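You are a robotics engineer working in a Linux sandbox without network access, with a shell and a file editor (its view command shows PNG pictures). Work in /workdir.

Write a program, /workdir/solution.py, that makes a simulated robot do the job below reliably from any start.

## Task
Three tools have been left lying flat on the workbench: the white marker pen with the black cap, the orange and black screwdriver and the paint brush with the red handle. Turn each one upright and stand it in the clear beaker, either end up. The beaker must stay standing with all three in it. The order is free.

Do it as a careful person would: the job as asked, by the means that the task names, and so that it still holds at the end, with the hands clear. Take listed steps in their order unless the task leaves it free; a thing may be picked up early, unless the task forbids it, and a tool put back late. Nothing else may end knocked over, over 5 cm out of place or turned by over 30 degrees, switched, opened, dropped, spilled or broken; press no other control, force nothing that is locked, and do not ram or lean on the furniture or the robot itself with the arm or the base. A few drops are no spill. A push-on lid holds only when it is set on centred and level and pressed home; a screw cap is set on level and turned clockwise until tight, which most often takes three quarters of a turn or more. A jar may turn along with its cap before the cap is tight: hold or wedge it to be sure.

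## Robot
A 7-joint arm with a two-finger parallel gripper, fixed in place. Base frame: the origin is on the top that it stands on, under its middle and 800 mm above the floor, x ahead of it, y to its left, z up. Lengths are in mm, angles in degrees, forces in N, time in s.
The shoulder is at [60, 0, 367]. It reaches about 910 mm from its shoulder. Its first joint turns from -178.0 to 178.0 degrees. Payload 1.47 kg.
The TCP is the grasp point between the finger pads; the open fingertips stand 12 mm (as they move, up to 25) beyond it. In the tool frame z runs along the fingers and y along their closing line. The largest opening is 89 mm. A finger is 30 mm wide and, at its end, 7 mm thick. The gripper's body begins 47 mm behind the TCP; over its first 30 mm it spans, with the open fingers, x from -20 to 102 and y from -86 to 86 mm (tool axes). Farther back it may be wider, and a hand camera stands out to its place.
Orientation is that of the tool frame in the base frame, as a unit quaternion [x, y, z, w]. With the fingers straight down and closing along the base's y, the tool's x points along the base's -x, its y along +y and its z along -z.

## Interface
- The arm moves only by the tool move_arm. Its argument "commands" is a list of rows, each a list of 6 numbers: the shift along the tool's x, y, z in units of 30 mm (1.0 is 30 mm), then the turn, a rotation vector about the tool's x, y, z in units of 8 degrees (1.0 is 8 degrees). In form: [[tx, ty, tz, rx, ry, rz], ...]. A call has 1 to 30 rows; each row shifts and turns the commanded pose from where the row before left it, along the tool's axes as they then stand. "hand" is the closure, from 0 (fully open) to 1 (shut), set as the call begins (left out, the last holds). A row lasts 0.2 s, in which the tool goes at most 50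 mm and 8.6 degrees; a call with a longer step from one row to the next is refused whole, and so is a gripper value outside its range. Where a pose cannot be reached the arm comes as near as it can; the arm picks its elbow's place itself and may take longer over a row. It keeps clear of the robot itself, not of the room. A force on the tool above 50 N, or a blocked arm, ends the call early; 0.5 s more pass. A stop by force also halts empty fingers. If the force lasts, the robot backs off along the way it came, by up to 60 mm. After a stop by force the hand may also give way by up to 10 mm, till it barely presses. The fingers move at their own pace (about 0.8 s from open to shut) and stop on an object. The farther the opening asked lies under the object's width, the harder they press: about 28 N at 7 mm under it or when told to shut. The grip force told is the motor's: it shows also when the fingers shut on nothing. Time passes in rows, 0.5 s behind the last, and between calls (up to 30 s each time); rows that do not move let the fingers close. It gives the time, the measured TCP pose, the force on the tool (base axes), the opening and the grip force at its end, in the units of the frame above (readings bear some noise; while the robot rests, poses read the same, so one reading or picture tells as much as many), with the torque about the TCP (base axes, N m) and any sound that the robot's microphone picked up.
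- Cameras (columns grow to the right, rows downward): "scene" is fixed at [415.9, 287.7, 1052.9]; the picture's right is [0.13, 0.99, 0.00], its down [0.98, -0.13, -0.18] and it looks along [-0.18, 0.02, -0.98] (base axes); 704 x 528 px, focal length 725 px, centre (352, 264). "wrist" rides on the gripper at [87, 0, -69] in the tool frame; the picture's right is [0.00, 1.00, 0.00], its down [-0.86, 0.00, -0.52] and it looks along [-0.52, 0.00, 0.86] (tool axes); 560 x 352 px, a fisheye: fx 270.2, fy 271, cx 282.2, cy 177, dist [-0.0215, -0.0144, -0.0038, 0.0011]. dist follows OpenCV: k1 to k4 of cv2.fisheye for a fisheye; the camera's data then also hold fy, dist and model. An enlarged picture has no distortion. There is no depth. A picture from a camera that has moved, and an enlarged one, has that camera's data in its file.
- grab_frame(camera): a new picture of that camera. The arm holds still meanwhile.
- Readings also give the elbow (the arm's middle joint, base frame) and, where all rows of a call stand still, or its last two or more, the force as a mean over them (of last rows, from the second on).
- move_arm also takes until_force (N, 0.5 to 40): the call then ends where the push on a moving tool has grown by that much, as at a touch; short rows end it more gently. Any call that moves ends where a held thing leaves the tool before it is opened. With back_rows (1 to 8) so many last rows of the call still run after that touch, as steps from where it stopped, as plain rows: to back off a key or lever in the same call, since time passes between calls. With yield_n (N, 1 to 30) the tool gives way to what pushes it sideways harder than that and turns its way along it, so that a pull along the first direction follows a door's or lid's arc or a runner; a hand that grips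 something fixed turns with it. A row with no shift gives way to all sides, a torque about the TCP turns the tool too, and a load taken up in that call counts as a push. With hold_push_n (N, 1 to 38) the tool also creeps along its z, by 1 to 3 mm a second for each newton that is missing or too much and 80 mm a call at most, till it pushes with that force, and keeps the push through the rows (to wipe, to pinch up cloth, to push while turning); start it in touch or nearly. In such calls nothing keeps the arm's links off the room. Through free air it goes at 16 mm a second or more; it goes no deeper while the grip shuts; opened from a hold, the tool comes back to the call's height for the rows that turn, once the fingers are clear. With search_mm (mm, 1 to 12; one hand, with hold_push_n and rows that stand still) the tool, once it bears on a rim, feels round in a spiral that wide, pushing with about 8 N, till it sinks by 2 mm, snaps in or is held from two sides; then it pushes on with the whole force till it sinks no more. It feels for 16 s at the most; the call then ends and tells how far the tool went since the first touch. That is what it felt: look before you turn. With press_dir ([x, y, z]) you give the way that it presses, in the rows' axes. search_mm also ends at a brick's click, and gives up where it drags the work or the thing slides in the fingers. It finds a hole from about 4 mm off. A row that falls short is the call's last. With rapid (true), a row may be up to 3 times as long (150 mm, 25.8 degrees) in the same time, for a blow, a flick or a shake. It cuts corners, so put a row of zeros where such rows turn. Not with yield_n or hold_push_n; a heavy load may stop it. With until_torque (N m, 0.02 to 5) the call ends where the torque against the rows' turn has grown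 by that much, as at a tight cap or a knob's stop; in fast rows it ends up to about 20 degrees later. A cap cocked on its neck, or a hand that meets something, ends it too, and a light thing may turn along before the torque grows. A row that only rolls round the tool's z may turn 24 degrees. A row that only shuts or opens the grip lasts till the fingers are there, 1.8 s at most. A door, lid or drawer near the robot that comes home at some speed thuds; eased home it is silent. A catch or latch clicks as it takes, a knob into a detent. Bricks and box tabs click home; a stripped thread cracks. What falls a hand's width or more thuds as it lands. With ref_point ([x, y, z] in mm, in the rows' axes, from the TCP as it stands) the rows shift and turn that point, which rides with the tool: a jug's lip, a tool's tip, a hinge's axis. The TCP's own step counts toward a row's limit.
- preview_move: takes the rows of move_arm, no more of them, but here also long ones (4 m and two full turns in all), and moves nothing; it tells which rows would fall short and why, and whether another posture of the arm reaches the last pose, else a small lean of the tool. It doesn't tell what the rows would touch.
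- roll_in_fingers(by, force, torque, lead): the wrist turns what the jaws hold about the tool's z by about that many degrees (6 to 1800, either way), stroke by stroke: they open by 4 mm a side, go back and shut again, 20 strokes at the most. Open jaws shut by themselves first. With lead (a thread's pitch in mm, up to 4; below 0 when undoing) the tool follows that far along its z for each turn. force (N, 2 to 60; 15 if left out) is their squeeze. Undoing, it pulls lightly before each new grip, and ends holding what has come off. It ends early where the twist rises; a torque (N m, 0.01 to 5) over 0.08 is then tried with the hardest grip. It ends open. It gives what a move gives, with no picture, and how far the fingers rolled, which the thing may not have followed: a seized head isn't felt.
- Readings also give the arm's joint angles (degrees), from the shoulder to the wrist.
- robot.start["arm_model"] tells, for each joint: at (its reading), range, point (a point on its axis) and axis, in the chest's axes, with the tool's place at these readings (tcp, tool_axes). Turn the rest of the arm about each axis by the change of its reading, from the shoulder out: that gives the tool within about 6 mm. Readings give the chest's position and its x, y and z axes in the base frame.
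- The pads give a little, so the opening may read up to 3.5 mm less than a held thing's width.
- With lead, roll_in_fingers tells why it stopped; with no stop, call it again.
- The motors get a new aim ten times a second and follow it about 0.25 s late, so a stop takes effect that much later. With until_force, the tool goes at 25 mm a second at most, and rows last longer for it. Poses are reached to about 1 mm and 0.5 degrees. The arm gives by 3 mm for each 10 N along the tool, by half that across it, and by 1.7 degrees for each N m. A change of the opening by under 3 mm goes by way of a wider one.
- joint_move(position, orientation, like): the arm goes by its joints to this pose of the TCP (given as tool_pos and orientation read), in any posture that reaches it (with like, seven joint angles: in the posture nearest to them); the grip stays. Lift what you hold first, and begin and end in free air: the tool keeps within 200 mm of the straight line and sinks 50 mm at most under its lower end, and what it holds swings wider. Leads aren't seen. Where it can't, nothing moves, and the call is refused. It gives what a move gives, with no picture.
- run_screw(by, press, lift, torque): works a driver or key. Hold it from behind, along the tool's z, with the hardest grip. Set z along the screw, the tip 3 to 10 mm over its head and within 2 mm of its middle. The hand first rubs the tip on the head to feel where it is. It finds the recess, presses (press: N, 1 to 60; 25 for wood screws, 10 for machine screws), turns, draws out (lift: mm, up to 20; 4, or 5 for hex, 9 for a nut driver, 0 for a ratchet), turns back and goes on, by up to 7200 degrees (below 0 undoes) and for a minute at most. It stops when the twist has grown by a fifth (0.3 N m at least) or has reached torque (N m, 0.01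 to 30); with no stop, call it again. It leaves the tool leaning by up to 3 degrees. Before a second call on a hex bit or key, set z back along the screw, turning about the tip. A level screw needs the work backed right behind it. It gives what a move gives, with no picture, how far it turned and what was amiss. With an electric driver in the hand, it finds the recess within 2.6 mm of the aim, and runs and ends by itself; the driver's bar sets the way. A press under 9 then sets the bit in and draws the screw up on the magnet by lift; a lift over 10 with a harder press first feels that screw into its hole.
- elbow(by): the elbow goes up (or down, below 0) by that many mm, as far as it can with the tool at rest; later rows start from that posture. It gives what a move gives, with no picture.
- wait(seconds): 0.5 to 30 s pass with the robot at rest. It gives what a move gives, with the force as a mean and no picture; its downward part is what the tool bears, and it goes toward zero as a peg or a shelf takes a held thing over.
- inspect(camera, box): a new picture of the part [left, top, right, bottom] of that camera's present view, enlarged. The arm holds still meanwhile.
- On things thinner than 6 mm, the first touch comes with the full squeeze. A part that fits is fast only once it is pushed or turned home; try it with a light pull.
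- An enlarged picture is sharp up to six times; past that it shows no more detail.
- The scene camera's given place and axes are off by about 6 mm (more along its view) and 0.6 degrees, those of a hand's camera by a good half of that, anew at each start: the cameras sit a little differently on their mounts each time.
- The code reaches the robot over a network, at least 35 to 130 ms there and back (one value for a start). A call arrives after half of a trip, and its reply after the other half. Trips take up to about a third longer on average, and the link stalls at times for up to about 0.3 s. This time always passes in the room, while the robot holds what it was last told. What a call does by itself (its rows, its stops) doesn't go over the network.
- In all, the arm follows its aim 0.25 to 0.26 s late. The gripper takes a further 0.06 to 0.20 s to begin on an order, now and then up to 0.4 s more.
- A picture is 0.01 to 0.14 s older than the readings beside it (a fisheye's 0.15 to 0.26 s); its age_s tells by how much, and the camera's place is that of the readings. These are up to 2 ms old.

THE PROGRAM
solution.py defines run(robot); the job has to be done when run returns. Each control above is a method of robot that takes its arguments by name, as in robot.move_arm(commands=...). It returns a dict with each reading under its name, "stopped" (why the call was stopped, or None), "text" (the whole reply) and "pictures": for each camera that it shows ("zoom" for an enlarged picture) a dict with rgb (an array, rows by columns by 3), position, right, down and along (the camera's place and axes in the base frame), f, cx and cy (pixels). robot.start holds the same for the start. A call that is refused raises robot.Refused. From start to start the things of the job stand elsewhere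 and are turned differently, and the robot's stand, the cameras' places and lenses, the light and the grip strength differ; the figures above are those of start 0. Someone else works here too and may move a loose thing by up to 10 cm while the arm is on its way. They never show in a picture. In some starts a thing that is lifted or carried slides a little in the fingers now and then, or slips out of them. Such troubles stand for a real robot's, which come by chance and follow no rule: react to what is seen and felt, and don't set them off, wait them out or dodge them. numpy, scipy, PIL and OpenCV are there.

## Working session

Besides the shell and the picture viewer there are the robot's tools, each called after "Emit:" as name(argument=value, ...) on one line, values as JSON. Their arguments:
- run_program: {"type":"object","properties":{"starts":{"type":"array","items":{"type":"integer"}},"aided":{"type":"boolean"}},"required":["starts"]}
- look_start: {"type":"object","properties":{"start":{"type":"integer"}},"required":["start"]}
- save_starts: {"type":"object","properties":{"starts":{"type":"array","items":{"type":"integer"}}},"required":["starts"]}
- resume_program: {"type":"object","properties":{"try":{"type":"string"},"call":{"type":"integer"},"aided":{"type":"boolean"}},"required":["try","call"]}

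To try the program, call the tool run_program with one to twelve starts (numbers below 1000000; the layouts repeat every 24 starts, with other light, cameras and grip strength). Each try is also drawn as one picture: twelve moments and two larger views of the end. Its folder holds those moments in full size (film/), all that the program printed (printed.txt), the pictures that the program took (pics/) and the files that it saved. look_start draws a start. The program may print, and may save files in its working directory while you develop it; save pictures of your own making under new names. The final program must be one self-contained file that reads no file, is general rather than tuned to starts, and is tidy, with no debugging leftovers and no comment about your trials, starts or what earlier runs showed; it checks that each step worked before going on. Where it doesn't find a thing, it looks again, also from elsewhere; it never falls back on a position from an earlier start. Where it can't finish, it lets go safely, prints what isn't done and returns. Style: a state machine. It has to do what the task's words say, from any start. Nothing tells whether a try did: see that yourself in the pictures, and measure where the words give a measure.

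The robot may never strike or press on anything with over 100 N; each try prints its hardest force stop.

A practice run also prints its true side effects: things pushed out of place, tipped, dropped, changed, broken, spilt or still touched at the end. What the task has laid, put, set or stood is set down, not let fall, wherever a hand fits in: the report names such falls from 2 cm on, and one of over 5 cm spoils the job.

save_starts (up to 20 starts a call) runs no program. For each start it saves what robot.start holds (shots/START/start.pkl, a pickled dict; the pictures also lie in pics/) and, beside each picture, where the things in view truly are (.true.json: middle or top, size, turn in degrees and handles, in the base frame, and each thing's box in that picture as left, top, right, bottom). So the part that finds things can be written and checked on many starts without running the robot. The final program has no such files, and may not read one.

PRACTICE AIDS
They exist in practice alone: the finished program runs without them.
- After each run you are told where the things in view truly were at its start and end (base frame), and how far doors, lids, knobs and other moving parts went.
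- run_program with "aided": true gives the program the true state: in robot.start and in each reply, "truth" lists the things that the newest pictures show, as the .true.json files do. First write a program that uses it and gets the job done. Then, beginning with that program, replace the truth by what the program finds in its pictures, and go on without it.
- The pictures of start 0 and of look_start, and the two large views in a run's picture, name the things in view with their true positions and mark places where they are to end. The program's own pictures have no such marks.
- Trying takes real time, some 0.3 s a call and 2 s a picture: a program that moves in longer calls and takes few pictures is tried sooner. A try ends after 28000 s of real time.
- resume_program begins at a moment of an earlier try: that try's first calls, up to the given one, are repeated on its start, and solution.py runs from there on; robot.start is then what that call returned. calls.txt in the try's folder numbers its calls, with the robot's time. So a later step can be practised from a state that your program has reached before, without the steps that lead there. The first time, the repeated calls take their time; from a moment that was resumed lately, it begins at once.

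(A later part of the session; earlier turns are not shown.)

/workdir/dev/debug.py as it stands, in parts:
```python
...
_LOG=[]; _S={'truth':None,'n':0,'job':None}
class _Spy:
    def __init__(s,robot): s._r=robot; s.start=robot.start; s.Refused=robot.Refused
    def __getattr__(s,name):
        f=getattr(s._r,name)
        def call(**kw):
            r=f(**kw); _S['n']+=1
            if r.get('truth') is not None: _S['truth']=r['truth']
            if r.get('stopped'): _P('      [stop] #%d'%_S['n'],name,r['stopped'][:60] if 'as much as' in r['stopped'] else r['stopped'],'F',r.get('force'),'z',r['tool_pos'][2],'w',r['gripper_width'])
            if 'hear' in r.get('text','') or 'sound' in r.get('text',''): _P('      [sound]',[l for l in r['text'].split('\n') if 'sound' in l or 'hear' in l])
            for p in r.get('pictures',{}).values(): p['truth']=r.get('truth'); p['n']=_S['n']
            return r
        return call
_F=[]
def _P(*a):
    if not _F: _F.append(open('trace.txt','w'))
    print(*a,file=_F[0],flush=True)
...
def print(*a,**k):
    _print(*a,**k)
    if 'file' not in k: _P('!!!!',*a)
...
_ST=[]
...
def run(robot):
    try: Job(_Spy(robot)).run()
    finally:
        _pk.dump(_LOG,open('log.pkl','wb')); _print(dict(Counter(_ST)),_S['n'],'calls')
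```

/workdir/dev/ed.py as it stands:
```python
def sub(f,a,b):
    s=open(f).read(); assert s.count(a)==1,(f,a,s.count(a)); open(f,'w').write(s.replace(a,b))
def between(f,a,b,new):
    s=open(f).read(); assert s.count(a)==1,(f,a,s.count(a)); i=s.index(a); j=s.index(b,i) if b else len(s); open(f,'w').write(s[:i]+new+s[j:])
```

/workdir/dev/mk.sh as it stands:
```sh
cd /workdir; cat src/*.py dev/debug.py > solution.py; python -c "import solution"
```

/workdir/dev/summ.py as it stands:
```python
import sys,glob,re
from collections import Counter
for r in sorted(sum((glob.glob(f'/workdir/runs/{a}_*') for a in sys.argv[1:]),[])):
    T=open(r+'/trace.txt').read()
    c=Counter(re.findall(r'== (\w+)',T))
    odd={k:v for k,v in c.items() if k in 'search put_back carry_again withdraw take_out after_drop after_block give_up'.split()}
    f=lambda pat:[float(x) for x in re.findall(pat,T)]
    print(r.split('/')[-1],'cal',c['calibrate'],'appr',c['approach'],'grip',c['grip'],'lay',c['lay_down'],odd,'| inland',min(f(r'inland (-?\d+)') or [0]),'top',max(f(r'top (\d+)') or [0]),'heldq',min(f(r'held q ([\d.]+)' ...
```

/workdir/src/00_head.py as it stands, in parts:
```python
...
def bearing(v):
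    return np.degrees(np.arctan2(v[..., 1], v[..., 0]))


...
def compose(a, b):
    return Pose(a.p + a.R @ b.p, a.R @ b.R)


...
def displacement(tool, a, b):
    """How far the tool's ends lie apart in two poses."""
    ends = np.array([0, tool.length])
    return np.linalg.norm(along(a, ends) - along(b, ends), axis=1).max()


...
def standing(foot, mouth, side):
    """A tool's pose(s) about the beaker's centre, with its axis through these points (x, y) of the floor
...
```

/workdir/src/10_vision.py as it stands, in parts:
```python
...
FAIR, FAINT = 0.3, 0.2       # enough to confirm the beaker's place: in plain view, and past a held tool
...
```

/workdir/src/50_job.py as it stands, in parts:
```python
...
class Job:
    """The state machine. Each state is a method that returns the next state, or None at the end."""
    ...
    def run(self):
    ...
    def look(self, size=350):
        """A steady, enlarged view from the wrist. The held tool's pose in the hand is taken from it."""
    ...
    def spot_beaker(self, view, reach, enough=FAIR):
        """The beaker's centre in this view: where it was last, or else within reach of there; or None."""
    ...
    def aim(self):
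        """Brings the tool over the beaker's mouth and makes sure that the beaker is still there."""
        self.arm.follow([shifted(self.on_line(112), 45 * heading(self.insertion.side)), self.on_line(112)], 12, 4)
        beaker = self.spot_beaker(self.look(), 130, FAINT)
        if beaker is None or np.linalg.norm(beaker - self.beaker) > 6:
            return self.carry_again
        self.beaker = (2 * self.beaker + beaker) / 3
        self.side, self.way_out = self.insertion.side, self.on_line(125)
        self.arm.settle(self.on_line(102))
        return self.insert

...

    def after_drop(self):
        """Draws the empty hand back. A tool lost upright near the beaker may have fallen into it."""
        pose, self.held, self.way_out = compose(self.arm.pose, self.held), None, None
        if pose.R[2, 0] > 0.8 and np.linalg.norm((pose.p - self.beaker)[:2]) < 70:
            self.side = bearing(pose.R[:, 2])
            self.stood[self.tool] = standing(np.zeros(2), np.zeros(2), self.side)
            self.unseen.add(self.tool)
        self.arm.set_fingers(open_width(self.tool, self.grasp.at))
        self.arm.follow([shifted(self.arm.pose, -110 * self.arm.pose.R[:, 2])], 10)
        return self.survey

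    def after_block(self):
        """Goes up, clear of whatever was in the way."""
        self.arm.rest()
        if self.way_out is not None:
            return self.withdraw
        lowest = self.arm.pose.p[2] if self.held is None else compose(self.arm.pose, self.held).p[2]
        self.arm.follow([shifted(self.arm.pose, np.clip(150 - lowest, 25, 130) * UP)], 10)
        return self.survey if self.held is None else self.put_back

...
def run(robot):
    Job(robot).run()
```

Emit:
run_program(starts=[48,49,50,51,52,53,54,55,56,57,58,59], aided=true)

```text
start 48: the program ran to its end; ended at 336 s after 196 calls; force stops 0; side effects: none; picture: runs/013_start48/film.png
truly, at the start (base frame, mm): marker pen middle [459.0, 376.0, 8.0], turned -135.0 degrees; lab beaker middle [295.0, 404.0, 48.0], turned 62.0 degrees; cross screwdriver middle [187.0, 233.0, 15.0], turned -83.0 degrees; grease brush middle [459.0, 531.0, 8.0], turned -42.0 degrees
truly, at the end (base frame, mm): marker pen middle [293.0, 427.0, 79.0], turned -174.0 degrees; lab beaker middle [296.0, 405.0, 48.0], turned 63.0 degrees; cross screwdriver middle [286.0, 406.0, 105.0], turned 2.0 degrees; grease brush middle [311.0, 397.0, 114.0], turned 156.0 degrees
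truly, parts that move: clip jaw turns from 0 (shut) to 20 (open) degrees: -0 at the start, -0 to -0 on the way, -0 at the end; clip jaw turns from 0 (shut) to 20 (open) degrees: -0 at the start, -0 to -0 on the way, -0 at the end; parts scale tare button slides from 0 (shut) to 2 (open) mm: -0 at the start, -0 to -0 on the way, -0 at the end; clip jaw turns from 0 (shut) to 20 (open) degrees: -0 at the start, -0 to -0 on the way, -0 at the end; clip jaw turns from 0 (shut) to 20 (open) degrees: -0 at the start, -0 to -0 on the way, -0 at the end
{'survey': 7, 'choose': 7, 'calibrate': 1, 'approach': 5, 'grip': 5, 'lay_down': 2, 'let_go': 2, 'carry': 3, 'aim': 3, 'insert': 3, 'release': 3, 'draw_back': 3, 'check': 4, 'finish': 1, 'report': 1} 196 calls

start 49: the program ran to its end; ended at 237 s after 143 calls; force stops 0; side effects: none; picture: runs/013_start49/film.png
truly, at the start (base frame, mm): marker pen middle [494.0, 411.0, 8.0], turned -135.0 degrees; lab beaker middle [378.0, 334.0, 48.0], turned 74.0 degrees; cross screwdriver middle [242.0, 260.0, 15.0], turned 140.0 degrees; grease brush middle [529.0, 594.0, 8.0], turned -73.0 degrees
truly, at the end (base frame, mm): marker pen middle [401.0, 341.0, 79.0], turned -65.0 degrees; lab beaker middle [380.0, 333.0, 48.0], turned 74.0 degrees; cross screwdriver middle [387.0, 325.0, 105.0], turned 126.0 degrees; grease brush middle [372.0, 353.0, 113.0], turned 65.0 degrees
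truly, parts that move: clip jaw turns from 0 (shut) to 20 (open) degrees: -0 at the start, -0 to -0 on the way, -0 at the end; clip jaw turns from 0 (shut) to 20 (open) degrees: -0 at the start, -0 to -0 on the way, -0 at the end; parts scale tare button slides from 0 (shut) to 2 (open) mm: -0 at the start, -0 to -0 on the way, -0 at the end; clip jaw turns from 0 (shut) to 20 (open) degrees: -0 at the start, -0 to -0 on the way, -0 at the end; clip jaw turns from 0 (shut) to 20 (open) degrees: -0 at the start, -0 to -0 on the way, -0 at the end
{'survey': 5, 'choose': 5, 'calibrate': 1, 'approach': 3, 'grip': 3, 'carry': 3, 'aim': 3, 'insert': 3, 'release': 3, 'draw_back': 3, 'check': 3, 'finish': 1, 'report': 1} 143 calls

start 50: the program ran to its end; ended at 343 s after 202 calls; force stops 0; side effects: none; picture: runs/013_start50/film.png
truly, at the start (base frame, mm): marker pen middle [423.0, 340.0, 8.0], turned -135.0 degrees; lab beaker middle [274.0, 141.0, 48.0], turned 66.0 degrees; cross screwdriver middle [210.0, 286.0, 15.0], turned 35.0 degrees; grease brush middle [559.0, 524.0, 8.0], turned 80.0 degrees; clip jaw middle [392.0, -30.0, 13.0], turned to -0.0 degrees (shut 0.0, open 20.0); mounting clip middle [385.0, -18.0, 10.0], turned -60.0 degrees; clip jaw middle [396.0, 58.0, 13.0], turned to -0.0 degrees (shut 0.0, open 20.0); housing lid middle [540.0, 103.0, 56.0], turned -140.0 degrees; spacer middle [308.0, -25.0, 8.0], turned -95.0 degrees; mounting clip middle [410.0, 57.0, 10.0], turned 175.0 degrees; clip jaw middle [319.0, 51.0, 13.0], turned to -0.0 degrees (shut 0.0, open 20.0); spacer tray middle [488.0, -78.0, 7.0], turned -131.0 degrees; spacer middle [505.0, -93.0, 13.0], turned -15.0 degrees; spacer middle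 [475.0, -127.0, 13.0], turned 25.0 degrees; housing lid middle [459.0, 176.0, 56.0], turned -132.0 degrees; reject bin middle [361.0, -177.0, 33.0], turned -138.0 degrees
truly, at the end (base frame, mm): marker pen middle [258.0, 158.0, 79.0], turned -115.0 degrees; lab beaker middle [270.0, 139.0, 48.0], turned 66.0 degrees; cross screwdriver middle [260.0, 139.0, 105.0], turned 64.0 degrees; grease brush middle [288.0, 138.0, 114.0], turned 178.0 degrees; housing lid middle [459.0, 176.0, 56.0], turned -132.0 degrees; housing lid middle [540.0, 103.0, 56.0], turned -140.0 degrees; clip jaw middle [396.0, 58.0, 13.0], turned to -0.0 degrees (shut 0.0, open 20.0); mounting clip middle [410.0, 57.0, 10.0], turned 175.0 degrees; clip jaw middle [392.0, -30.0, 13.0], turned to -0.0 degrees (shut 0.0, open 20.0); clip jaw middle [319.0, 51.0, 13.0], turned to -0.0 degrees (shut 0.0, open 20.0); mounting clip middle [385.0, -18.0, 10.0], turned -60.0 degrees; mounting clip middle [325.0, 64.0, 10.0], turned -115.0 degrees; module housing middle [463.0, 180.0, 26.0], turned -132.0 degrees; module housing middle [544.0, 106.0, 26.0], turned -140.0 degrees; spacer middle [308.0, -25.0, 8.0], turned -95.0 degrees; spacer middle [535.0, -58.0, 13.0], turned -55.0 degrees
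truly, parts that move: clip jaw turns from 0 (shut) to 20 (open) degrees: -0 at the start, -0 to -0 on the way, -0 at the end; clip jaw turns from 0 (shut) to 20 (open) degrees: -0 at the start, -0 to -0 on the way, -0 at the end; clip jaw turns from 0 (shut) to 20 (open) degrees: -0 at the start, -0 to -0 on the way, -0 at the end; parts scale tare button slides from 0 (shut) to 2 (open) mm: -0 at the start, -0 to -0 on the way, -0 at the end; clip jaw turns from 0 (shut) to 20 (open) degrees: -0 at the start, -0 to -0 on the way, -0 at the end
The marker pen has slipped out of the fingers.
{'survey': 8, 'choose': 8, 'calibrate': 1, 'approach': 6, 'grip': 5, 'carry': 3, 'aim': 3, 'insert': 3, 'release': 3, 'draw_back': 3, 'check': 5, 'after_drop': 1, 'lay_down': 1, 'let_go': 1, 'finish': 1, 'report': 1} 202 calls

start 51: the program ran to its end; ended at 282 s after 171 calls; force stops 0; side effects: none; picture: runs/013_start51/film.png
truly, at the start (base frame, mm): marker pen middle [494.0, 411.0, 8.0], turned -135.0 degrees; lab beaker middle [375.0, 500.0, 48.0], turned -146.0 degrees; cross screwdriver middle [185.0, 274.0, 15.0], turned 15.0 degrees; grease brush middle [506.0, 503.0, 8.0], turned -45.0 degrees; housing lid middle [530.0, 247.0, 56.0], turned -132.0 degrees; clip jaw middle [467.0, 128.0, 13.0], turned to -0.0 degrees (shut 0.0, open 20.0); clip jaw middle [390.0, 122.0, 13.0], turned to -0.0 degrees (shut 0.0, open 20.0); mounting clip middle [396.0, 134.0, 10.0], turned -115.0 degrees; mounting clip middle [481.0, 127.0, 10.0], turned 175.0 degrees; housing lid middle [611.0, 173.0, 56.0], turned -140.0 degrees; mounting clip middle [456.0, 53.0, 10.0], turned -60.0 degrees; clip jaw middle [463.0, 41.0, 13.0], turned to -0.0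 degrees (shut 0.0, open 20.0); spacer middle [378.0, 46.0, 8.0], turned -95.0 degrees; module housing middle [534.0, 251.0, 26.0], turned -132.0 degrees; module housing middle [615.0, 177.0, 26.0], turned -140.0 degrees; spacer middle [293.0, 11.0, 8.0], turned -135.0 degrees
truly, at the end (base frame, mm): marker pen middle [388.0, 518.0, 79.0], turned 148.0 degrees; lab beaker middle [375.0, 502.0, 48.0], turned -146.0 degrees; cross screwdriver middle [368.0, 510.0, 105.0], turned -51.0 degrees; grease brush middle [390.0, 494.0, 110.0], turned 11.0 degrees; clip jaw middle [390.0, 122.0, 13.0], turned to -0.0 degrees (shut 0.0, open 20.0); housing lid middle [530.0, 247.0, 56.0], turned -132.0 degrees; mounting clip middle [396.0, 134.0, 10.0], turned -115.0 degrees; clip jaw middle [467.0, 128.0, 13.0], turned to -0.0 degrees (shut 0.0, open 20.0); spacer middle [378.0, 46.0, 8.0], turned -95.0 degrees; mounting clip middle [481.0, 127.0, 10.0], turned 175.0 degrees; clip jaw middle [463.0, 41.0, 13.0], turned to -0.0 degrees (shut 0.0, open 20.0); mounting clip middle [456.0, 53.0, 10.0], turned -60.0 degrees; housing lid middle [611.0, 173.0, 56.0], turned -140.0 degrees; spacer middle [293.0, 11.0, 8.0], turned -135.0 degrees; module housing middle [534.0, 251.0, 26.0], turned -132.0 degrees; module housing middle [615.0, 177.0, 26.0], turned -140.0 degrees
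truly, parts that move: clip jaw turns from 0 (shut) to 20 (open) degrees: -0 at the start, -0 to -0 on the way, -0 at the end; clip jaw turns from 0 (shut) to 20 (open) degrees: -0 at the start, -0 to -0 on the way, -0 at the end; clip jaw turns from 0 (shut) to 20 (open) degrees: -0 at the start, -0 to -0 on the way, -0 at the end; parts scale tare button slides from 0 (shut) to 2 (open) mm: -0 at the start, -0 to -0 on the way, -0 at the end; clip jaw turns from 0 (shut) to 20 (open) degrees: -0 at the start, -0 to -0 on the way, -0 at the end
{'survey': 6, 'choose': 6, 'calibrate': 1, 'approach': 4, 'grip': 4, 'carry': 3, 'aim': 3, 'insert': 3, 'release': 3, 'draw_back': 3, 'check': 4, 'lay_down': 1, 'let_go': 1, 'finish': 1, 'report': 1} 171 calls

start 52: the program ran to its end; ended at 299 s after 187 calls; force stops 0; side effects: none; picture: runs/013_start52/film.png
truly, at the start (base frame, mm): marker pen middle [340.0, -424.0, 8.0], turned 135.0 degrees; lab beaker middle [199.0, -324.0, 48.0], turned 74.0 degrees; cross screwdriver middle [152.0, -169.0, 15.0], turned 30.0 degrees; grease brush middle [508.0, -441.0, 8.0], turned -143.0 degrees; marker cap middle [304.0, -462.0, 8.0], turned 135.0 degrees; housing lid middle [176.0, -459.0, 56.0], turned 138.0 degrees; module housing middle [180.0, -463.0, 26.0], turned 138.0 degrees
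truly, at the end (base frame, mm): marker pen middle [186.0, -344.0, 79.0], turned 175.0 degrees; lab beaker middle [193.0, -325.0, 48.0], turned 72.0 degrees; cross screwdriver middle [182.0, -322.0, 105.0], turned 1.0 degrees; grease brush middle [209.0, -317.0, 114.0], turned -160.0 degrees
truly, parts that move: clip jaw turns from 0 (shut) to 20 (open) degrees: -0 at the start, -0 to -0 on the way, -0 at the end; clip jaw turns from 0 (shut) to 20 (open) degrees: -0 at the start, -0 to -0 on the way, -0 at the end; clip jaw turns from 0 (shut) to 20 (open) degrees: -0 at the start, -0 to -0 on the way, -0 at the end; parts scale tare button slides from 0 (shut) to 2 (open) mm: -0 at the start, -0 to -0 on the way, -0 at the end; clip jaw turns from 0 (shut) to 20 (open) degrees: -0 at the start, -0 to -0 on the way, -0 at the end
The paint brush has slipped out of the fingers.
The paint brush has slipped out of the fingers.
{'survey': 7, 'choose': 7, 'calibrate': 1, 'approach': 5, 'grip': 5, 'carry': 3, 'aim': 3, 'insert': 3, 'release': 3, 'draw_back': 3, 'check': 5, 'after_drop': 2, 'finish': 1, 'report': 1} 187 calls

start 53: the program ran to its end; ended at 334 s after 209 calls; force stops 0; side effects: none; picture: runs/013_start53/film.png
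truly, at the start (base frame, mm): marker pen middle [459.0, 376.0, 8.0], turned -135.0 degrees; lab beaker middle [235.0, 363.0, 48.0], turned 66.0 degrees; cross screwdriver middle [247.0, 248.0, 15.0], turned -135.0 degrees; grease brush middle [511.0, 578.0, 8.0], turned -34.0 degrees
truly, at the end (base frame, mm): marker pen middle [239.0, 350.0, 79.0], turned -139.0 degrees; lab beaker middle [228.0, 367.0, 48.0], turned 67.0 degrees; cross screwdriver middle [215.0, 357.0, 105.0], turned -137.0 degrees; grease brush middle [234.0, 385.0, 114.0], turned -112.0 degrees
truly, parts that move: clip jaw turns from 0 (shut) to 20 (open) degrees: -0 at the start, -0 to -0 on the way, -0 at the end; clip jaw turns from 0 (shut) to 20 (open) degrees: -0 at the start, -0 to -0 on the way, -0 at the end; clip jaw turns from 0 (shut) to 20 (open) degrees: -0 at the start, -0 to -0 on the way, -0 at the end; parts scale tare button slides from 0 (shut) to 2 (open) mm: -0 at the start, -0 to -0 on the way, -0 at the end; clip jaw turns from 0 (shut) to 20 (open) degrees: -0 at the start, -0 to -0 on the way, -0 at the end
The screwdriver has slipped out of the fingers.
{'survey': 8, 'choose': 8, 'calibrate': 1, 'approach': 6, 'grip': 6, 'after_drop': 1, 'lay_down': 2, 'let_go': 2, 'carry': 3, 'aim': 3, 'insert': 3, 'release': 3, 'draw_back': 3, 'check': 4, 'finish': 1, 'report': 1} 209 calls

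start 54: the program ran to its end; ended at 349 s after 219 calls; force stops 0; side effects: none; picture: runs/013_start54/film.png
truly, at the start (base frame, mm): marker pen middle [459.0, 376.0, 8.0], turned -135.0 degrees; lab beaker middle [357.0, 444.0, 48.0], turned -20.0 degrees; cross screwdriver middle [231.0, 302.0, 15.0], turned -160.0 degrees; grease brush middle [535.0, 518.0, 8.0], turned -142.0 degrees; housing lid middle [495.0, 212.0, 56.0], turned -132.0 degrees; marker cap middle [497.0, 339.0, 8.0], turned -135.0 degrees; module housing middle [498.0, 216.0, 26.0], turned -132.0 degrees; mounting clip middle [361.0, 99.0, 10.0], turned -115.0 degrees; clip jaw middle [355.0, 87.0, 13.0], turned to -0.0 degrees (shut 0.0, open 20.0); clip jaw middle [432.0, 93.0, 13.0], turned to -0.0 degrees (shut 0.0, open 20.0)
truly, at the end (base frame, mm): marker pen middle [366.0, 466.0, 80.0], turned -160.0 degrees; lab beaker middle [356.0, 446.0, 48.0], turned -21.0 degrees; cross screwdriver middle [349.0, 450.0, 105.0], turned -37.0 degrees; grease brush middle [376.0, 436.0, 114.0], turned 35.0 degrees; housing lid middle [495.0, 212.0, 56.0], turned -132.0 degrees; clip jaw middle [432.0, 93.0, 13.0], turned to -0.0 degrees (shut 0.0, open 20.0); housing lid middle [576.0, 138.0, 56.0], turned -140.0 degrees; clip jaw middle [355.0, 87.0, 13.0], turned to -0.0 degrees (shut 0.0, open 20.0); clip jaw middle [428.0, 6.0, 13.0], turned to -0.0 degrees (shut 0.0, open 20.0); mounting clip middle [445.0, 92.0, 10.0], turned 175.0 degrees; mounting clip middle [421.0, 18.0, 10.0], turned -60.0 degrees; mounting clip middle [361.0, 99.0, 10.0], turned -115.0 degrees; spacer middle [343.0, 11.0, 8.0], turned -95.0 degrees; module housing middle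 [498.0, 216.0, 26.0], turned -132.0 degrees; module housing middle [580.0, 142.0, 26.0], turned -140.0 degrees; spacer tray middle [523.0, -42.0, 7.0], turned -131.0 degrees
truly, parts that move: clip jaw turns from 0 (shut) to 20 (open) degrees: -0 at the start, -0 to -0 on the way, -0 at the end; clip jaw turns from 0 (shut) to 20 (open) degrees: -0 at the start, -0 to -0 on the way, -0 at the end; parts scale tare button slides from 0 (shut) to 2 (open) mm: -0 at the start, -0 to -0 on the way, -0 at the end; clip jaw turns from 0 (shut) to 20 (open) degrees: -0 at the start, -0 to -0 on the way, -0 at the end; clip jaw turns from 0 (shut) to 20 (open) degrees: -0 at the start, -0 to -0 on the way, -0 at the end
{'survey': 8, 'choose': 8, 'calibrate': 1, 'approach': 6, 'grip': 6, 'lay_down': 3, 'let_go': 3, 'carry': 3, 'aim': 3, 'insert': 3, 'release': 3, 'draw_back': 3, 'check': 5, 'finish': 1, 'report': 1} 219 calls

start 55: the program ran to its end; ended at 306 s after 185 calls; force stops 0; side effects: none; picture: runs/013_start55/film.png
truly, at the start (base frame, mm): marker pen middle [494.0, 411.0, 8.0], turned -135.0 degrees; lab beaker middle [391.0, 305.0, 48.0], turned -156.0 degrees; cross screwdriver middle [222.0, 290.0, 15.0], turned -126.0 degrees; grease brush middle [546.0, 618.0, 8.0], turned 70.0 degrees
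truly, at the end (base frame, mm): marker pen middle [405.0, 317.0, 79.0], turned -80.0 degrees; lab beaker middle [391.0, 305.0, 48.0], turned -156.0 degrees; cross screwdriver middle [393.0, 293.0, 105.0], turned 115.0 degrees; grease brush middle [378.0, 314.0, 114.0], turned -34.0 degrees; clip jaw middle [390.0, 122.0, 13.0], turned to -0.0 degrees (shut 0.0, open 20.0); clip jaw middle [463.0, 41.0, 13.0], turned to -0.0 degrees (shut 0.0, open 20.0); clip jaw middle [467.0, 128.0, 13.0], turned to -0.0 degrees (shut 0.0, open 20.0); spacer middle [378.0, 46.0, 8.0], turned -95.0 degrees; mounting clip middle [456.0, 53.0, 10.0], turned -60.0 degrees; mounting clip middle [396.0, 134.0, 10.0], turned -115.0 degrees; mounting clip middle [481.0, 127.0, 10.0], turned 175.0 degrees; housing lid middle [530.0, 247.0, 56.0], turned -132.0 degrees; housing lid middle [611.0, 173.0, 56.0], turned -140.0 degrees; spacer middle [293.0, 11.0, 8.0], turned -135.0 degrees; reject bin middle [431.0, -106.0, 33.0], turned -138.0 degrees; spacer tray middle [559.0, -7.0, 7.0], turned -131.0 degrees
truly, parts that move: clip jaw turns from 0 (shut) to 20 (open) degrees: -0 at the start, -0 to -0 on the way, -0 at the end; clip jaw turns from 0 (shut) to 20 (open) degrees: -0 at the start, -0 to -0 on the way, -0 at the end; clip jaw turns from 0 (shut) to 20 (open) degrees: -0 at the start, -0 to -0 on the way, -0 at the end; parts scale tare button slides from 0 (shut) to 2 (open) mm: -0 at the start, -0 to -0 on the way, -0 at the end; clip jaw turns from 0 (shut) to 20 (open) degrees: -0 at the start, -0 to -0 on the way, -0 at the end
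{'survey': 7, 'choose': 7, 'calibrate': 1, 'approach': 5, 'grip': 5, 'lay_down': 2, 'let_go': 2, 'carry': 3, 'aim': 3, 'insert': 3, 'release': 3, 'draw_back': 3, 'check': 4, 'finish': 1, 'report': 1} 185 calls

start 56: the program ran to its end; ended at 262 s after 165 calls; force stops 0; side effects: none; picture: runs/013_start56/film.png
truly, at the start (base frame, mm): marker pen middle [540.0, -59.0, 8.0], turned 180.0 degrees; lab beaker middle [405.0, -40.0, 48.0], turned 36.0 degrees; cross screwdriver middle [230.0, 40.0, 15.0], turned -86.0 degrees; grease brush middle [633.0, -35.0, 8.0], turned 83.0 degrees; housing lid middle [449.0, -200.0, 56.0], turned -177.0 degrees; housing lid middle [454.0, -310.0, 56.0], turned 175.0 degrees; clip jaw middle [321.0, -240.0, 13.0], turned to -0.0 degrees (shut 0.0, open 20.0); clip jaw middle [262.0, -190.0, 13.0], turned to -0.0 degrees (shut 0.0, open 20.0); mounting clip middle [275.0, -185.0, 10.0], turned -160.0 degrees; module housing middle [455.0, -200.0, 26.0], turned -177.0 degrees; mounting clip middle [330.0, -250.0, 10.0], turned 130.0 degrees; mounting clip middle [260.0, -285.0, 10.0], turned -105.0 degrees; clip jaw middle [256.0, -298.0, 13.0], turned to -0.0 degrees (shut 0.0, open 20.0); spacer middle [200.0, -235.0, 8.0], turned -140.0 degrees; module housing middle [460.0, -310.0, 26.0], turned 175.0 degrees
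truly, at the end (base frame, mm): marker pen middle [386.0, -53.0, 79.0], turned 147.0 degrees; lab beaker middle [403.0, -40.0, 48.0], turned 36.0 degrees; cross screwdriver middle [396.0, -32.0, 105.0], turned -27.0 degrees; grease brush middle [419.0, -41.0, 114.0], turned 165.0 degrees; housing lid middle [449.0, -200.0, 56.0], turned -177.0 degrees; housing lid middle [454.0, -310.0, 56.0], turned 175.0 degrees; clip jaw middle [321.0, -240.0, 13.0], turned to -0.0 degrees (shut 0.0, open 20.0); module housing middle [455.0, -200.0, 26.0], turned -177.0 degrees; mounting clip middle [330.0, -250.0, 10.0], turned 130.0 degrees; clip jaw middle [262.0, -190.0, 13.0], turned to -0.0 degrees (shut 0.0, open 20.0); mounting clip middle [275.0, -185.0, 10.0], turned -160.0 degrees; module housing middle [460.0, -310.0, 26.0], turned 175.0 degrees; clip jaw middle [256.0, -298.0, 13.0], turned to -0.0 degrees (shut 0.0, open 20.0); mounting clip middle [260.0, -285.0, 10.0], turned -105.0 degrees; spacer middle [200.0, -235.0, 8.0], turned -140.0 degrees; spacer middle [337.0, -420.0, 13.0], turned -100.0 degrees
truly, parts that move: clip jaw turns from 0 (shut) to 20 (open) degrees: -0 at the start, -0 to -0 on the way, -0 at the end; clip jaw turns from 0 (shut) to 20 (open) degrees: -0 at the start, -0 to -0 on the way, -0 at the end; clip jaw turns from 0 (shut) to 20 (open) degrees: -0 at the start, -0 to -0 on the way, -0 at the end; parts scale tare button slides from 0 (shut) to 2 (open) mm: -0 at the start, -0 to -0 on the way, -0 at the end; clip jaw turns from 0 (shut) to 20 (open) degrees: -0 at the start, -0 to -0 on the way, -0 at the end
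{'survey': 6, 'choose': 6, 'calibrate': 1, 'approach': 4, 'grip': 4, 'lay_down': 1, 'let_go': 1, 'carry': 3, 'aim': 3, 'insert': 3, 'release': 3, 'draw_back': 3, 'check': 3, 'finish': 1, 'report': 1} 165 calls

start 57: the program ran to its end; ended at 346 s after 218 calls; force stops 0; side effects: none; picture: runs/013_start57/film.png
truly, at the start (base frame, mm): marker pen middle [494.0, 411.0, 8.0], turned -135.0 degrees; lab beaker middle [373.0, 414.0, 48.0], turned 146.0 degrees; cross screwdriver middle [276.0, 263.0, 15.0], turned -124.0 degrees; grease brush middle [460.0, 576.0, 8.0], turned -155.0 degrees
truly, at the end (base frame, mm): marker pen middle [353.0, 403.0, 79.0], turned 138.0 degrees; lab beaker middle [372.0, 415.0, 48.0], turned 146.0 degrees; cross screwdriver middle [362.0, 423.0, 105.0], turned -42.0 degrees; grease brush middle [387.0, 413.0, 114.0], turned 161.0 degrees; housing lid middle [530.0, 247.0, 56.0], turned -132.0 degrees; clip jaw middle [390.0, 122.0, 13.0], turned to -0.0 degrees (shut 0.0, open 20.0); mounting clip middle [396.0, 134.0, 10.0], turned -115.0 degrees; clip jaw middle [467.0, 128.0, 13.0], turned to -0.0 degrees (shut 0.0, open 20.0); mounting clip middle [481.0, 127.0, 10.0], turned 175.0 degrees; spacer middle [378.0, 46.0, 8.0], turned -95.0 degrees; module housing middle [534.0, 251.0, 26.0], turned -132.0 degrees; mounting clip middle [456.0, 53.0, 10.0], turned -60.0 degrees; clip jaw middle [463.0, 41.0, 13.0], turned to -0.0 degrees (shut 0.0, open 20.0); housing lid middle [611.0, 173.0, 56.0], turned -140.0 degrees; spacer middle [293.0, 11.0, 8.0], turned -135.0 degrees; module housing middle [615.0, 177.0, 26.0], turned -140.0 degrees
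truly, parts that move: clip jaw turns from 0 (shut) to 20 (open) degrees: -0 at the start, -0 to -0 on the way, -0 at the end; clip jaw turns from 0 (shut) to 20 (open) degrees: -0 at the start, -0 to -0 on the way, -0 at the end; parts scale tare button slides from 0 (shut) to 2 (open) mm: -0 at the start, -0 to -0 on the way, -0 at the end; clip jaw turns from 0 (shut) to 20 (open) degrees: -0 at the start, -0 to -0 on the way, -0 at the end; clip jaw turns from 0 (shut) to 20 (open) degrees: -0 at the start, -0 to -0 on the way, -0 at the end
{'survey': 8, 'choose': 8, 'calibrate': 1, 'approach': 6, 'grip': 6, 'lay_down': 3, 'let_go': 3, 'carry': 3, 'aim': 3, 'insert': 3, 'release': 3, 'draw_back': 3, 'check': 5, 'finish': 1, 'report': 1} 218 calls

start 58: the program ran to its end; ended at 337 s after 208 calls; force stops 0; side effects: none; picture: runs/013_start58/film.png
truly, at the start (base frame, mm): marker pen middle [459.0, 376.0, 8.0], turned -135.0 degrees; lab beaker middle [333.0, 435.0, 48.0], turned -55.0 degrees; cross screwdriver middle [208.0, 199.0, 15.0], turned -58.0 degrees; grease brush middle [518.0, 525.0, 8.0], turned 158.0 degrees; housing lid middle [495.0, 212.0, 56.0], turned -132.0 degrees; marker cap middle [497.0, 339.0, 8.0], turned -135.0 degrees; module housing middle [498.0, 216.0, 26.0], turned -132.0 degrees; mounting clip middle [361.0, 99.0, 10.0], turned -115.0 degrees; clip jaw middle [355.0, 87.0, 13.0], turned to -0.0 degrees (shut 0.0, open 20.0); clip jaw middle [432.0, 93.0, 13.0], turned to -0.0 degrees (shut 0.0, open 20.0); housing lid middle [576.0, 138.0, 56.0], turned -140.0 degrees; mounting clip middle [445.0, 92.0, 10.0], turned 175.0 degrees; test card middle [608.0, 332.0, 0.0], turned -131.0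 degrees
truly, at the end (base frame, mm): marker pen middle [341.0, 454.0, 79.0], turned -167.0 degrees; lab beaker middle [332.0, 435.0, 48.0], turned -55.0 degrees; cross screwdriver middle [324.0, 441.0, 105.0], turned -27.0 degrees; grease brush middle [340.0, 420.0, 114.0], turned 120.0 degrees; housing lid middle [495.0, 212.0, 56.0], turned -132.0 degrees; clip jaw middle [432.0, 93.0, 13.0], turned to -0.0 degrees (shut 0.0, open 20.0); housing lid middle [576.0, 138.0, 56.0], turned -140.0 degrees; clip jaw middle [355.0, 87.0, 13.0], turned to -0.0 degrees (shut 0.0, open 20.0); mounting clip middle [361.0, 99.0, 10.0], turned -115.0 degrees; mounting clip middle [445.0, 92.0, 10.0], turned 175.0 degrees; module housing middle [498.0, 216.0, 26.0], turned -132.0 degrees; clip jaw middle [428.0, 6.0, 13.0], turned to -0.0 degrees (shut 0.0, open 20.0); mounting clip middle [421.0, 18.0, 10.0], turned -60.0 degrees; spacer middle [343.0, 11.0, 8.0], turned -95.0 degrees; module housing middle [580.0, 142.0, 26.0], turned -140.0 degrees; spacer middle [258.0, -25.0, 8.0], turned -135.0 degrees
truly, parts that move: clip jaw turns from 0 (shut) to 20 (open) degrees: -0 at the start, -0 to -0 on the way, -0 at the end; clip jaw turns from 0 (shut) to 20 (open) degrees: -0 at the start, -0 to -0 on the way, -0 at the end; clip jaw turns from 0 (shut) to 20 (open) degrees: -0 at the start, -0 to -0 on the way, -0 at the end; parts scale tare button slides from 0 (shut) to 2 (open) mm: -0 at the start, -0 to -0 on the way, -0 at the end; clip jaw turns from 0 (shut) to 20 (open) degrees: -0 at the start, -0 to -0 on the way, -0 at the end
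The screwdriver has slipped out of the fingers.
The paint brush has slipped out of the fingers.
{'survey': 8, 'choose': 8, 'calibrate': 1, 'approach': 6, 'grip': 6, 'after_drop': 2, 'carry': 3, 'aim': 3, 'insert': 3, 'release': 3, 'draw_back': 3, 'check': 5, 'lay_down': 1, 'let_go': 1, 'finish': 1, 'report': 1} 208 calls

start 59: the program ran to its end; ended at 352 s after 213 calls; force stops 0; side effects: none; picture: runs/013_start59/film.png
truly, at the start (base frame, mm): marker pen middle [423.0, 340.0, 8.0], turned -135.0 degrees; lab beaker middle [280.0, 404.0, 48.0], turned 90.0 degrees; cross screwdriver middle [213.0, 274.0, 15.0], turned -70.0 degrees; grease brush middle [481.0, 496.0, 8.0], turned -35.0 degrees; housing lid middle [459.0, 176.0, 56.0], turned -132.0 degrees; marker cap middle [462.0, 304.0, 8.0], turned -135.0 degrees; module housing middle [463.0, 180.0, 26.0], turned -132.0 degrees; mounting clip middle [325.0, 64.0, 10.0], turned -115.0 degrees; clip jaw middle [319.0, 51.0, 13.0], turned to -0.0 degrees (shut 0.0, open 20.0)
truly, at the end (base frame, mm): marker pen middle [273.0, 384.0, 79.0], turned -177.0 degrees; lab beaker middle [277.0, 405.0, 48.0], turned 90.0 degrees; cross screwdriver middle [266.0, 406.0, 105.0], turned 27.0 degrees; grease brush middle [291.0, 413.0, 114.0], turned -157.0 degrees; housing lid middle [459.0, 176.0, 56.0], turned -132.0 degrees; housing lid middle [540.0, 103.0, 56.0], turned -140.0 degrees; clip jaw middle [396.0, 58.0, 13.0], turned to -0.0 degrees (shut 0.0, open 20.0); mounting clip middle [410.0, 57.0, 10.0], turned 175.0 degrees; clip jaw middle [319.0, 51.0, 13.0], turned to -0.0 degrees (shut 0.0, open 20.0); clip jaw middle [392.0, -30.0, 13.0], turned to -0.0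 degrees (shut 0.0, open 20.0); module housing middle [463.0, 180.0, 26.0], turned -132.0 degrees; mounting clip middle [325.0, 64.0, 10.0], turned -115.0 degrees; mounting clip middle [385.0, -18.0, 10.0], turned -60.0 degrees; module housing middle [544.0, 106.0, 26.0], turned -140.0 degrees; spacer middle [308.0, -25.0, 8.0], turned -95.0 degrees; spacer middle [535.0, -58.0, 13.0], turned -55.0 degrees
truly, parts that move: clip jaw turns from 0 (shut) to 20 (open) degrees: -0 at the start, -0 to -0 on the way, -0 at the end; clip jaw turns from 0 (shut) to 20 (open) degrees: -0 at the start, -0 to -0 on the way, -0 at the end; clip jaw turns from 0 (shut) to 20 (open) degrees: -0 at the start, -0 to -0 on the way, -0 at the end; clip jaw turns from 0 (shut) to 20 (open) degrees: -0 at the start, -0 to -0 on the way, -0 at the end; parts scale tare button slides from 0 (shut) to 2 (open) mm: -0 at the start, -0 to -0 on the way, -0 at the end
The screwdriver has slipped out of the fingers.
The marker pen has slipped out of the fingers.
The arm is held up: the arm fell short
{'survey': 8, 'choose': 8, 'calibrate': 1, 'approach': 6, 'grip': 6, 'after_drop': 2, 'carry': 3, 'aim': 3, 'insert': 3, 'release': 3, 'draw_back': 3, 'check': 5, 'lay_down': 1, 'let_go': 1, 'after_block': 1, 'finish': 1, 'report': 1} 213 calls
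```

```bash
cd /workdir && python dev/summ.py 013 | cut -c1-170; echo; grep -B5 -A8 "fell short" runs/013_start59/trace.txt | cut -c1-170; for s in 53 52; do echo; grep -E "beaker \[|== (aim|insert|release|draw_back|after_drop)|held q|standing" runs/013_start$s/trace.txt | awk '/== aim screwdriver/{f=1} f' | head -16 | cut -c1-150; done
```

```text
013_start48 cal 1 appr 5 grip 5 lay 2 {} | inland 76.0 top 223.0 heldq 0.74 standq 0.67 room [4.1] None: 0 0
013_start49 cal 1 appr 3 grip 3 lay 0 {} | inland 81.0 top 223.0 heldq 0.71 standq 0.47 room [4.2] None: 1 0
013_start50 cal 1 appr 6 grip 5 lay 1 {'after_drop': 1} | inland 123.0 top 254.0 heldq 0.56 standq 0.63 room [4.0] None: 1 0
013_start51 cal 1 appr 4 grip 4 lay 1 {} | inland 53.0 top 254.0 heldq 0.77 standq 0.68 room [4.0] None: 1 0
013_start52 cal 1 appr 5 grip 5 lay 0 {'after_drop': 2} | inland 106.0 top 255.0 heldq 0.69 standq 0.63 room [4.1] None: 0 0
013_start53 cal 1 appr 6 grip 6 lay 2 {'after_drop': 1} | inland 68.0 top 223.0 heldq 0.73 standq 0.65 room [3.6] None: 0 0
013_start54 cal 1 appr 6 grip 6 lay 3 {} | inland 76.0 top 263.0 heldq 0.85 standq 0.69 room [4.1] None: 1 0
013_start55 cal 1 appr 5 grip 5 lay 2 {} | inland 72.0 top 223.0 heldq 0.67 standq 0.28 room [4.3] None: 0 0
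013_start56 cal 1 appr 4 grip 4 lay 1 {} | inland 69.0 top 263.0 heldq 0.76 standq 0.59 room [4.5] None: 0 0
013_start57 cal 1 appr 6 grip 6 lay 3 {} | inland 45.0 top 239.0 heldq 0.74 standq 0.64 room [3.8] None: 1 0
013_start58 cal 1 appr 6 grip 6 lay 1 {'after_drop': 2} | inland 117.0 top 255.0 heldq 0.84 standq 0.63 room [4.4] None: 0 2
013_start59 cal 1 appr 6 grip 6 lay 1 {'after_drop': 2, 'after_block': 1} | inland 93.0 top 223.0 heldq 0.83 standq 0.56 room [4.8] None: 0 0

      lying marker pen (array([369.9, 295.1]), 74) q 0.86/1 last 0.86 err [-0.8  0.8  0.3] tilt 0.0 (true 0)
  186 #112 == grip marker pen 
      [stop] #118 move_arm stopped in row 4: the held thing left the tool; the commanded pose is now the measured one F [1.3, 1.2, 1.6] z 74.2 w 0.0
!!!! The marker pen has slipped out of the fingers.
  192 #118 == after_drop marker pen 
!!!! The arm is held up: the arm fell short
  195 #120 == after_block marker pen 
  198 #122 == survey marker pen 
      beaker [276.3 407.8] q 0.48/6 last 0.48 err [-0.7  0.8]
      lying marker pen (array([371.5, 295.2]), 72) q 0.74/72 last 0.20 err [ 1.   0.  -0.7] tilt 0.0 (true 0)
      lying paint brush (array([387.9, 562.7]), -35) q 0.96/1 last 0.96 err [-0.2  0.7  0.5] tilt 0.0 (true 0)
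  202 #124 == check marker pen 
      beaker [277.  406.9] q 0.68/6 last 0.68 err [ 0.  -0.1]
      beaker [276.6 408.2] q 0.57/6 last 0.57 err [-0.4  1.2]

  123 #75 == aim screwdriver line [-0.2  0.1  0.   0.2] rest [-13.7  -7.9 -13.7  -7.9]
      held q 0.85 foot moved [ 1.4  0.2 -2.4] turn [-0.  -1.   0.2] err [4.7 2.8 1.3] tilt 89.7 (true 95)
      beaker [229.8 368.6] q 0.58/6 last 0.58 err [-1.  -1.2]
  129 #81 == insert screwdriver 
      held q 0.93 foot moved [ 1.5  0.  -1.2] turn [-0.  -0.5  0.2] err [4.1 3.6 0.6] tilt 89.4 (true 95)
      beaker [229.1 369.2] q 0.50/6 last 0.50 err [-1.7 -0.7]
  139 #85 == release screwdriver 
  144 #87 == draw_back screwdriver 
      beaker [227.3 368.6] q 0.42/6 last 0.42 err [-1.5 -0.2]
      beaker [228.5 367.6] q 0.67/6 last 0.65 err [-0.2 -1.3]
      beaker [228.3 367.8] q 0.77/6 last 0.77 err [-0.5 -1. ]
      standing screwdriver q 0.81 foot [-10.5  -8.1   1.9] mouth [-10.7  -8.3] was [-12.6  -9.2] [-12.8  -8.9] err [2.6 2.4 0.9] tilt 89.8 (true 93)
      held q 0.77 foot moved [ 0.   0.  -1.6] turn [ 0.  -0.8  0.2] err [ 0.5 -0.8  0.5] tilt 0.6 (true 0)
      held q 0.85 foot moved [ 1.1 -0.6 -7.5] turn [-0.  -3.6  0.5] err [ 1.1 -0.5  0.5] tilt 87.1 (true 88)
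      beaker [227.6 368.1] q 0.69/6 last 0.69 err [-1.2 -0.7]
  188 #118 == aim marker pen line [10.8 13.  11.3 12.5] rest [ 20.8  -5.2  13.2 -16.9]

   57 #32 == aim screwdriver line [-0.3  0.7  0.2 -0.3] rest [-15.8   0.  -15.8   0. ]
      held q 0.86 foot moved [-1.  -0.2 -1.8] turn [ 0.  -0.8 -0.3] err [-2.9  1.5  1.3] tilt 89.0 (true 92)
      beaker [ 198.7 -321.8] q 0.59/6 last 0.59 err [-0.8  0.2]
   64 #38 == insert screwdriver 
      held q 0.79 foot moved [2.  0.1 2.5] turn [-0.   1.1 -0.3] err [-1.5  1.1  3.6] tilt 88.3 (true 93)
      beaker [ 198.7 -321.5] q 0.44/6 last 0.43 err [-0.9  0.5]
   73 #42 == release screwdriver 
   78 #44 == draw_back screwdriver 
      beaker [ 193.5 -322.8] q 0.62/6 last 0.61 err [-0.2  0.3]
      beaker [ 193.8 -322.9] q 0.72/6 last 0.72 err [0.2 0.2]
      beaker [ 193.6 -322.4] q 0.67/6 last 0.67 err [0.  0.7]
      standing screwdriver q 0.80 foot [-14.9   1.    2.2] mouth [-14.2   1.1] was [-17.5  -0.3] [-17.2   0. ] err [-3.5  1.5  1.2] tilt 89.6 (true 94
      held q 0.73 foot moved [ 0.5  0.  -0.3] turn [-0.  -0.1 -0.1] err [ 0.   0.1 -0.5] tilt 0.2 (true 0)
      held q 0.84 foot moved [-0.2 -1.7 -1.7] turn [ 0.  -0.8  0.2] err [0.4 1.5 0.7] tilt 89.2 (true 89)
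      beaker [ 193.  -323.1] q 0.68/6 last 0.68 err [-0.6  0. ]
  120 #73 == aim marker pen line [16.2  0.2 16.4 -0. ] rest [ 11.4 -18.2  -2.2 -21.3]
```

```bash
cd /workdir && cat > /tmp/e.py <<'EOF'
exec(open('dev/ed.py').read())
J='src/50_job.py'
sub(J,'''        beaker = self.spot_beaker(self.look(), 130, FAINT)
        pose = compose(self.arm.pose, self.held)
''','''        before = self.held
        beaker = self.spot_beaker(self.look(), 130, FAINT)
        if displacement(self.tool, before, self.held) < 6:    # the look through the glass is the less exact one
            self.held = before
        pose = compose(self.arm.pose, self.held)
''')
between(J,'    def after_drop','    def after_block','''    def after_drop(self):
        """Takes the empty hand away. A tool lost upright near the beaker may have fallen into it."""
        pose, self.held, self.way_out = compose(self.arm.pose, self.held), None, None
        if pose.R[2, 0] < 0.8 or np.linalg.norm((pose.p - self.beaker)[:2]) > 70:
            return self.after_block
        self.side = bearing(pose.R[:, 2])
        self.stood[self.tool] = standing(np.zeros(2), np.zeros(2), self.side)
        self.unseen.add(self.tool)
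        return self.draw_back

''')
D='dev/debug.py'
sub(D,'''        def call(**kw):
            r=f(**kw); _S['n']+=1
''','''        def call(**kw):
            job=_S['job']
            if name=='move_arm' and _DROP and _ST[-1]==_DROP[0][1] and job.tool.name==_DROP[0][0] and job.held is not None:
                rows=kw['commands']; k=max(1,int(len(rows)*_DROP.pop(0)[2])); _P('      FORCED DROP')
                f(**dict(kw,commands=rows[:k])); f(commands=[[0]*6]*4,hand=max(0,1-(job.arm.opening+14)/89))
                kw=dict(commands=[[0]*6]*5,hand=1.0)
            r=f(**kw); _S['n']+=1
''')
sub(D,'class _Spy:','''import os as _os
_K=int(_os.getcwd().split('start')[-1]) if 'start' in _os.getcwd() else 0
_DROP={1200:[('screwdriver','carry',1)],1201:[('marker pen','carry',1)],1202:[('paint brush','carry',1)],
 1203:[('screwdriver','aim',1)],1204:[('marker pen','aim',1)],1205:[('paint brush','aim',1)],
 1206:[('screwdriver','insert',1),('marker pen','insert',1)],1207:[('marker pen','carry',.5),('paint brush','carry',.5)]}.get(_K,[])
class _Spy:''')
sub(D,"    try: Job(_Spy(robot)).run()","    _S['job']=Job(_Spy(robot))\n    try: _S['job'].run()")
EOF
python /tmp/e.py && sh dev/mk.sh; python -c "print([k%24 for k in range(1200,1208)])"
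```

```text
[0, 1, 2, 3, 4, 5, 6, 7]
```

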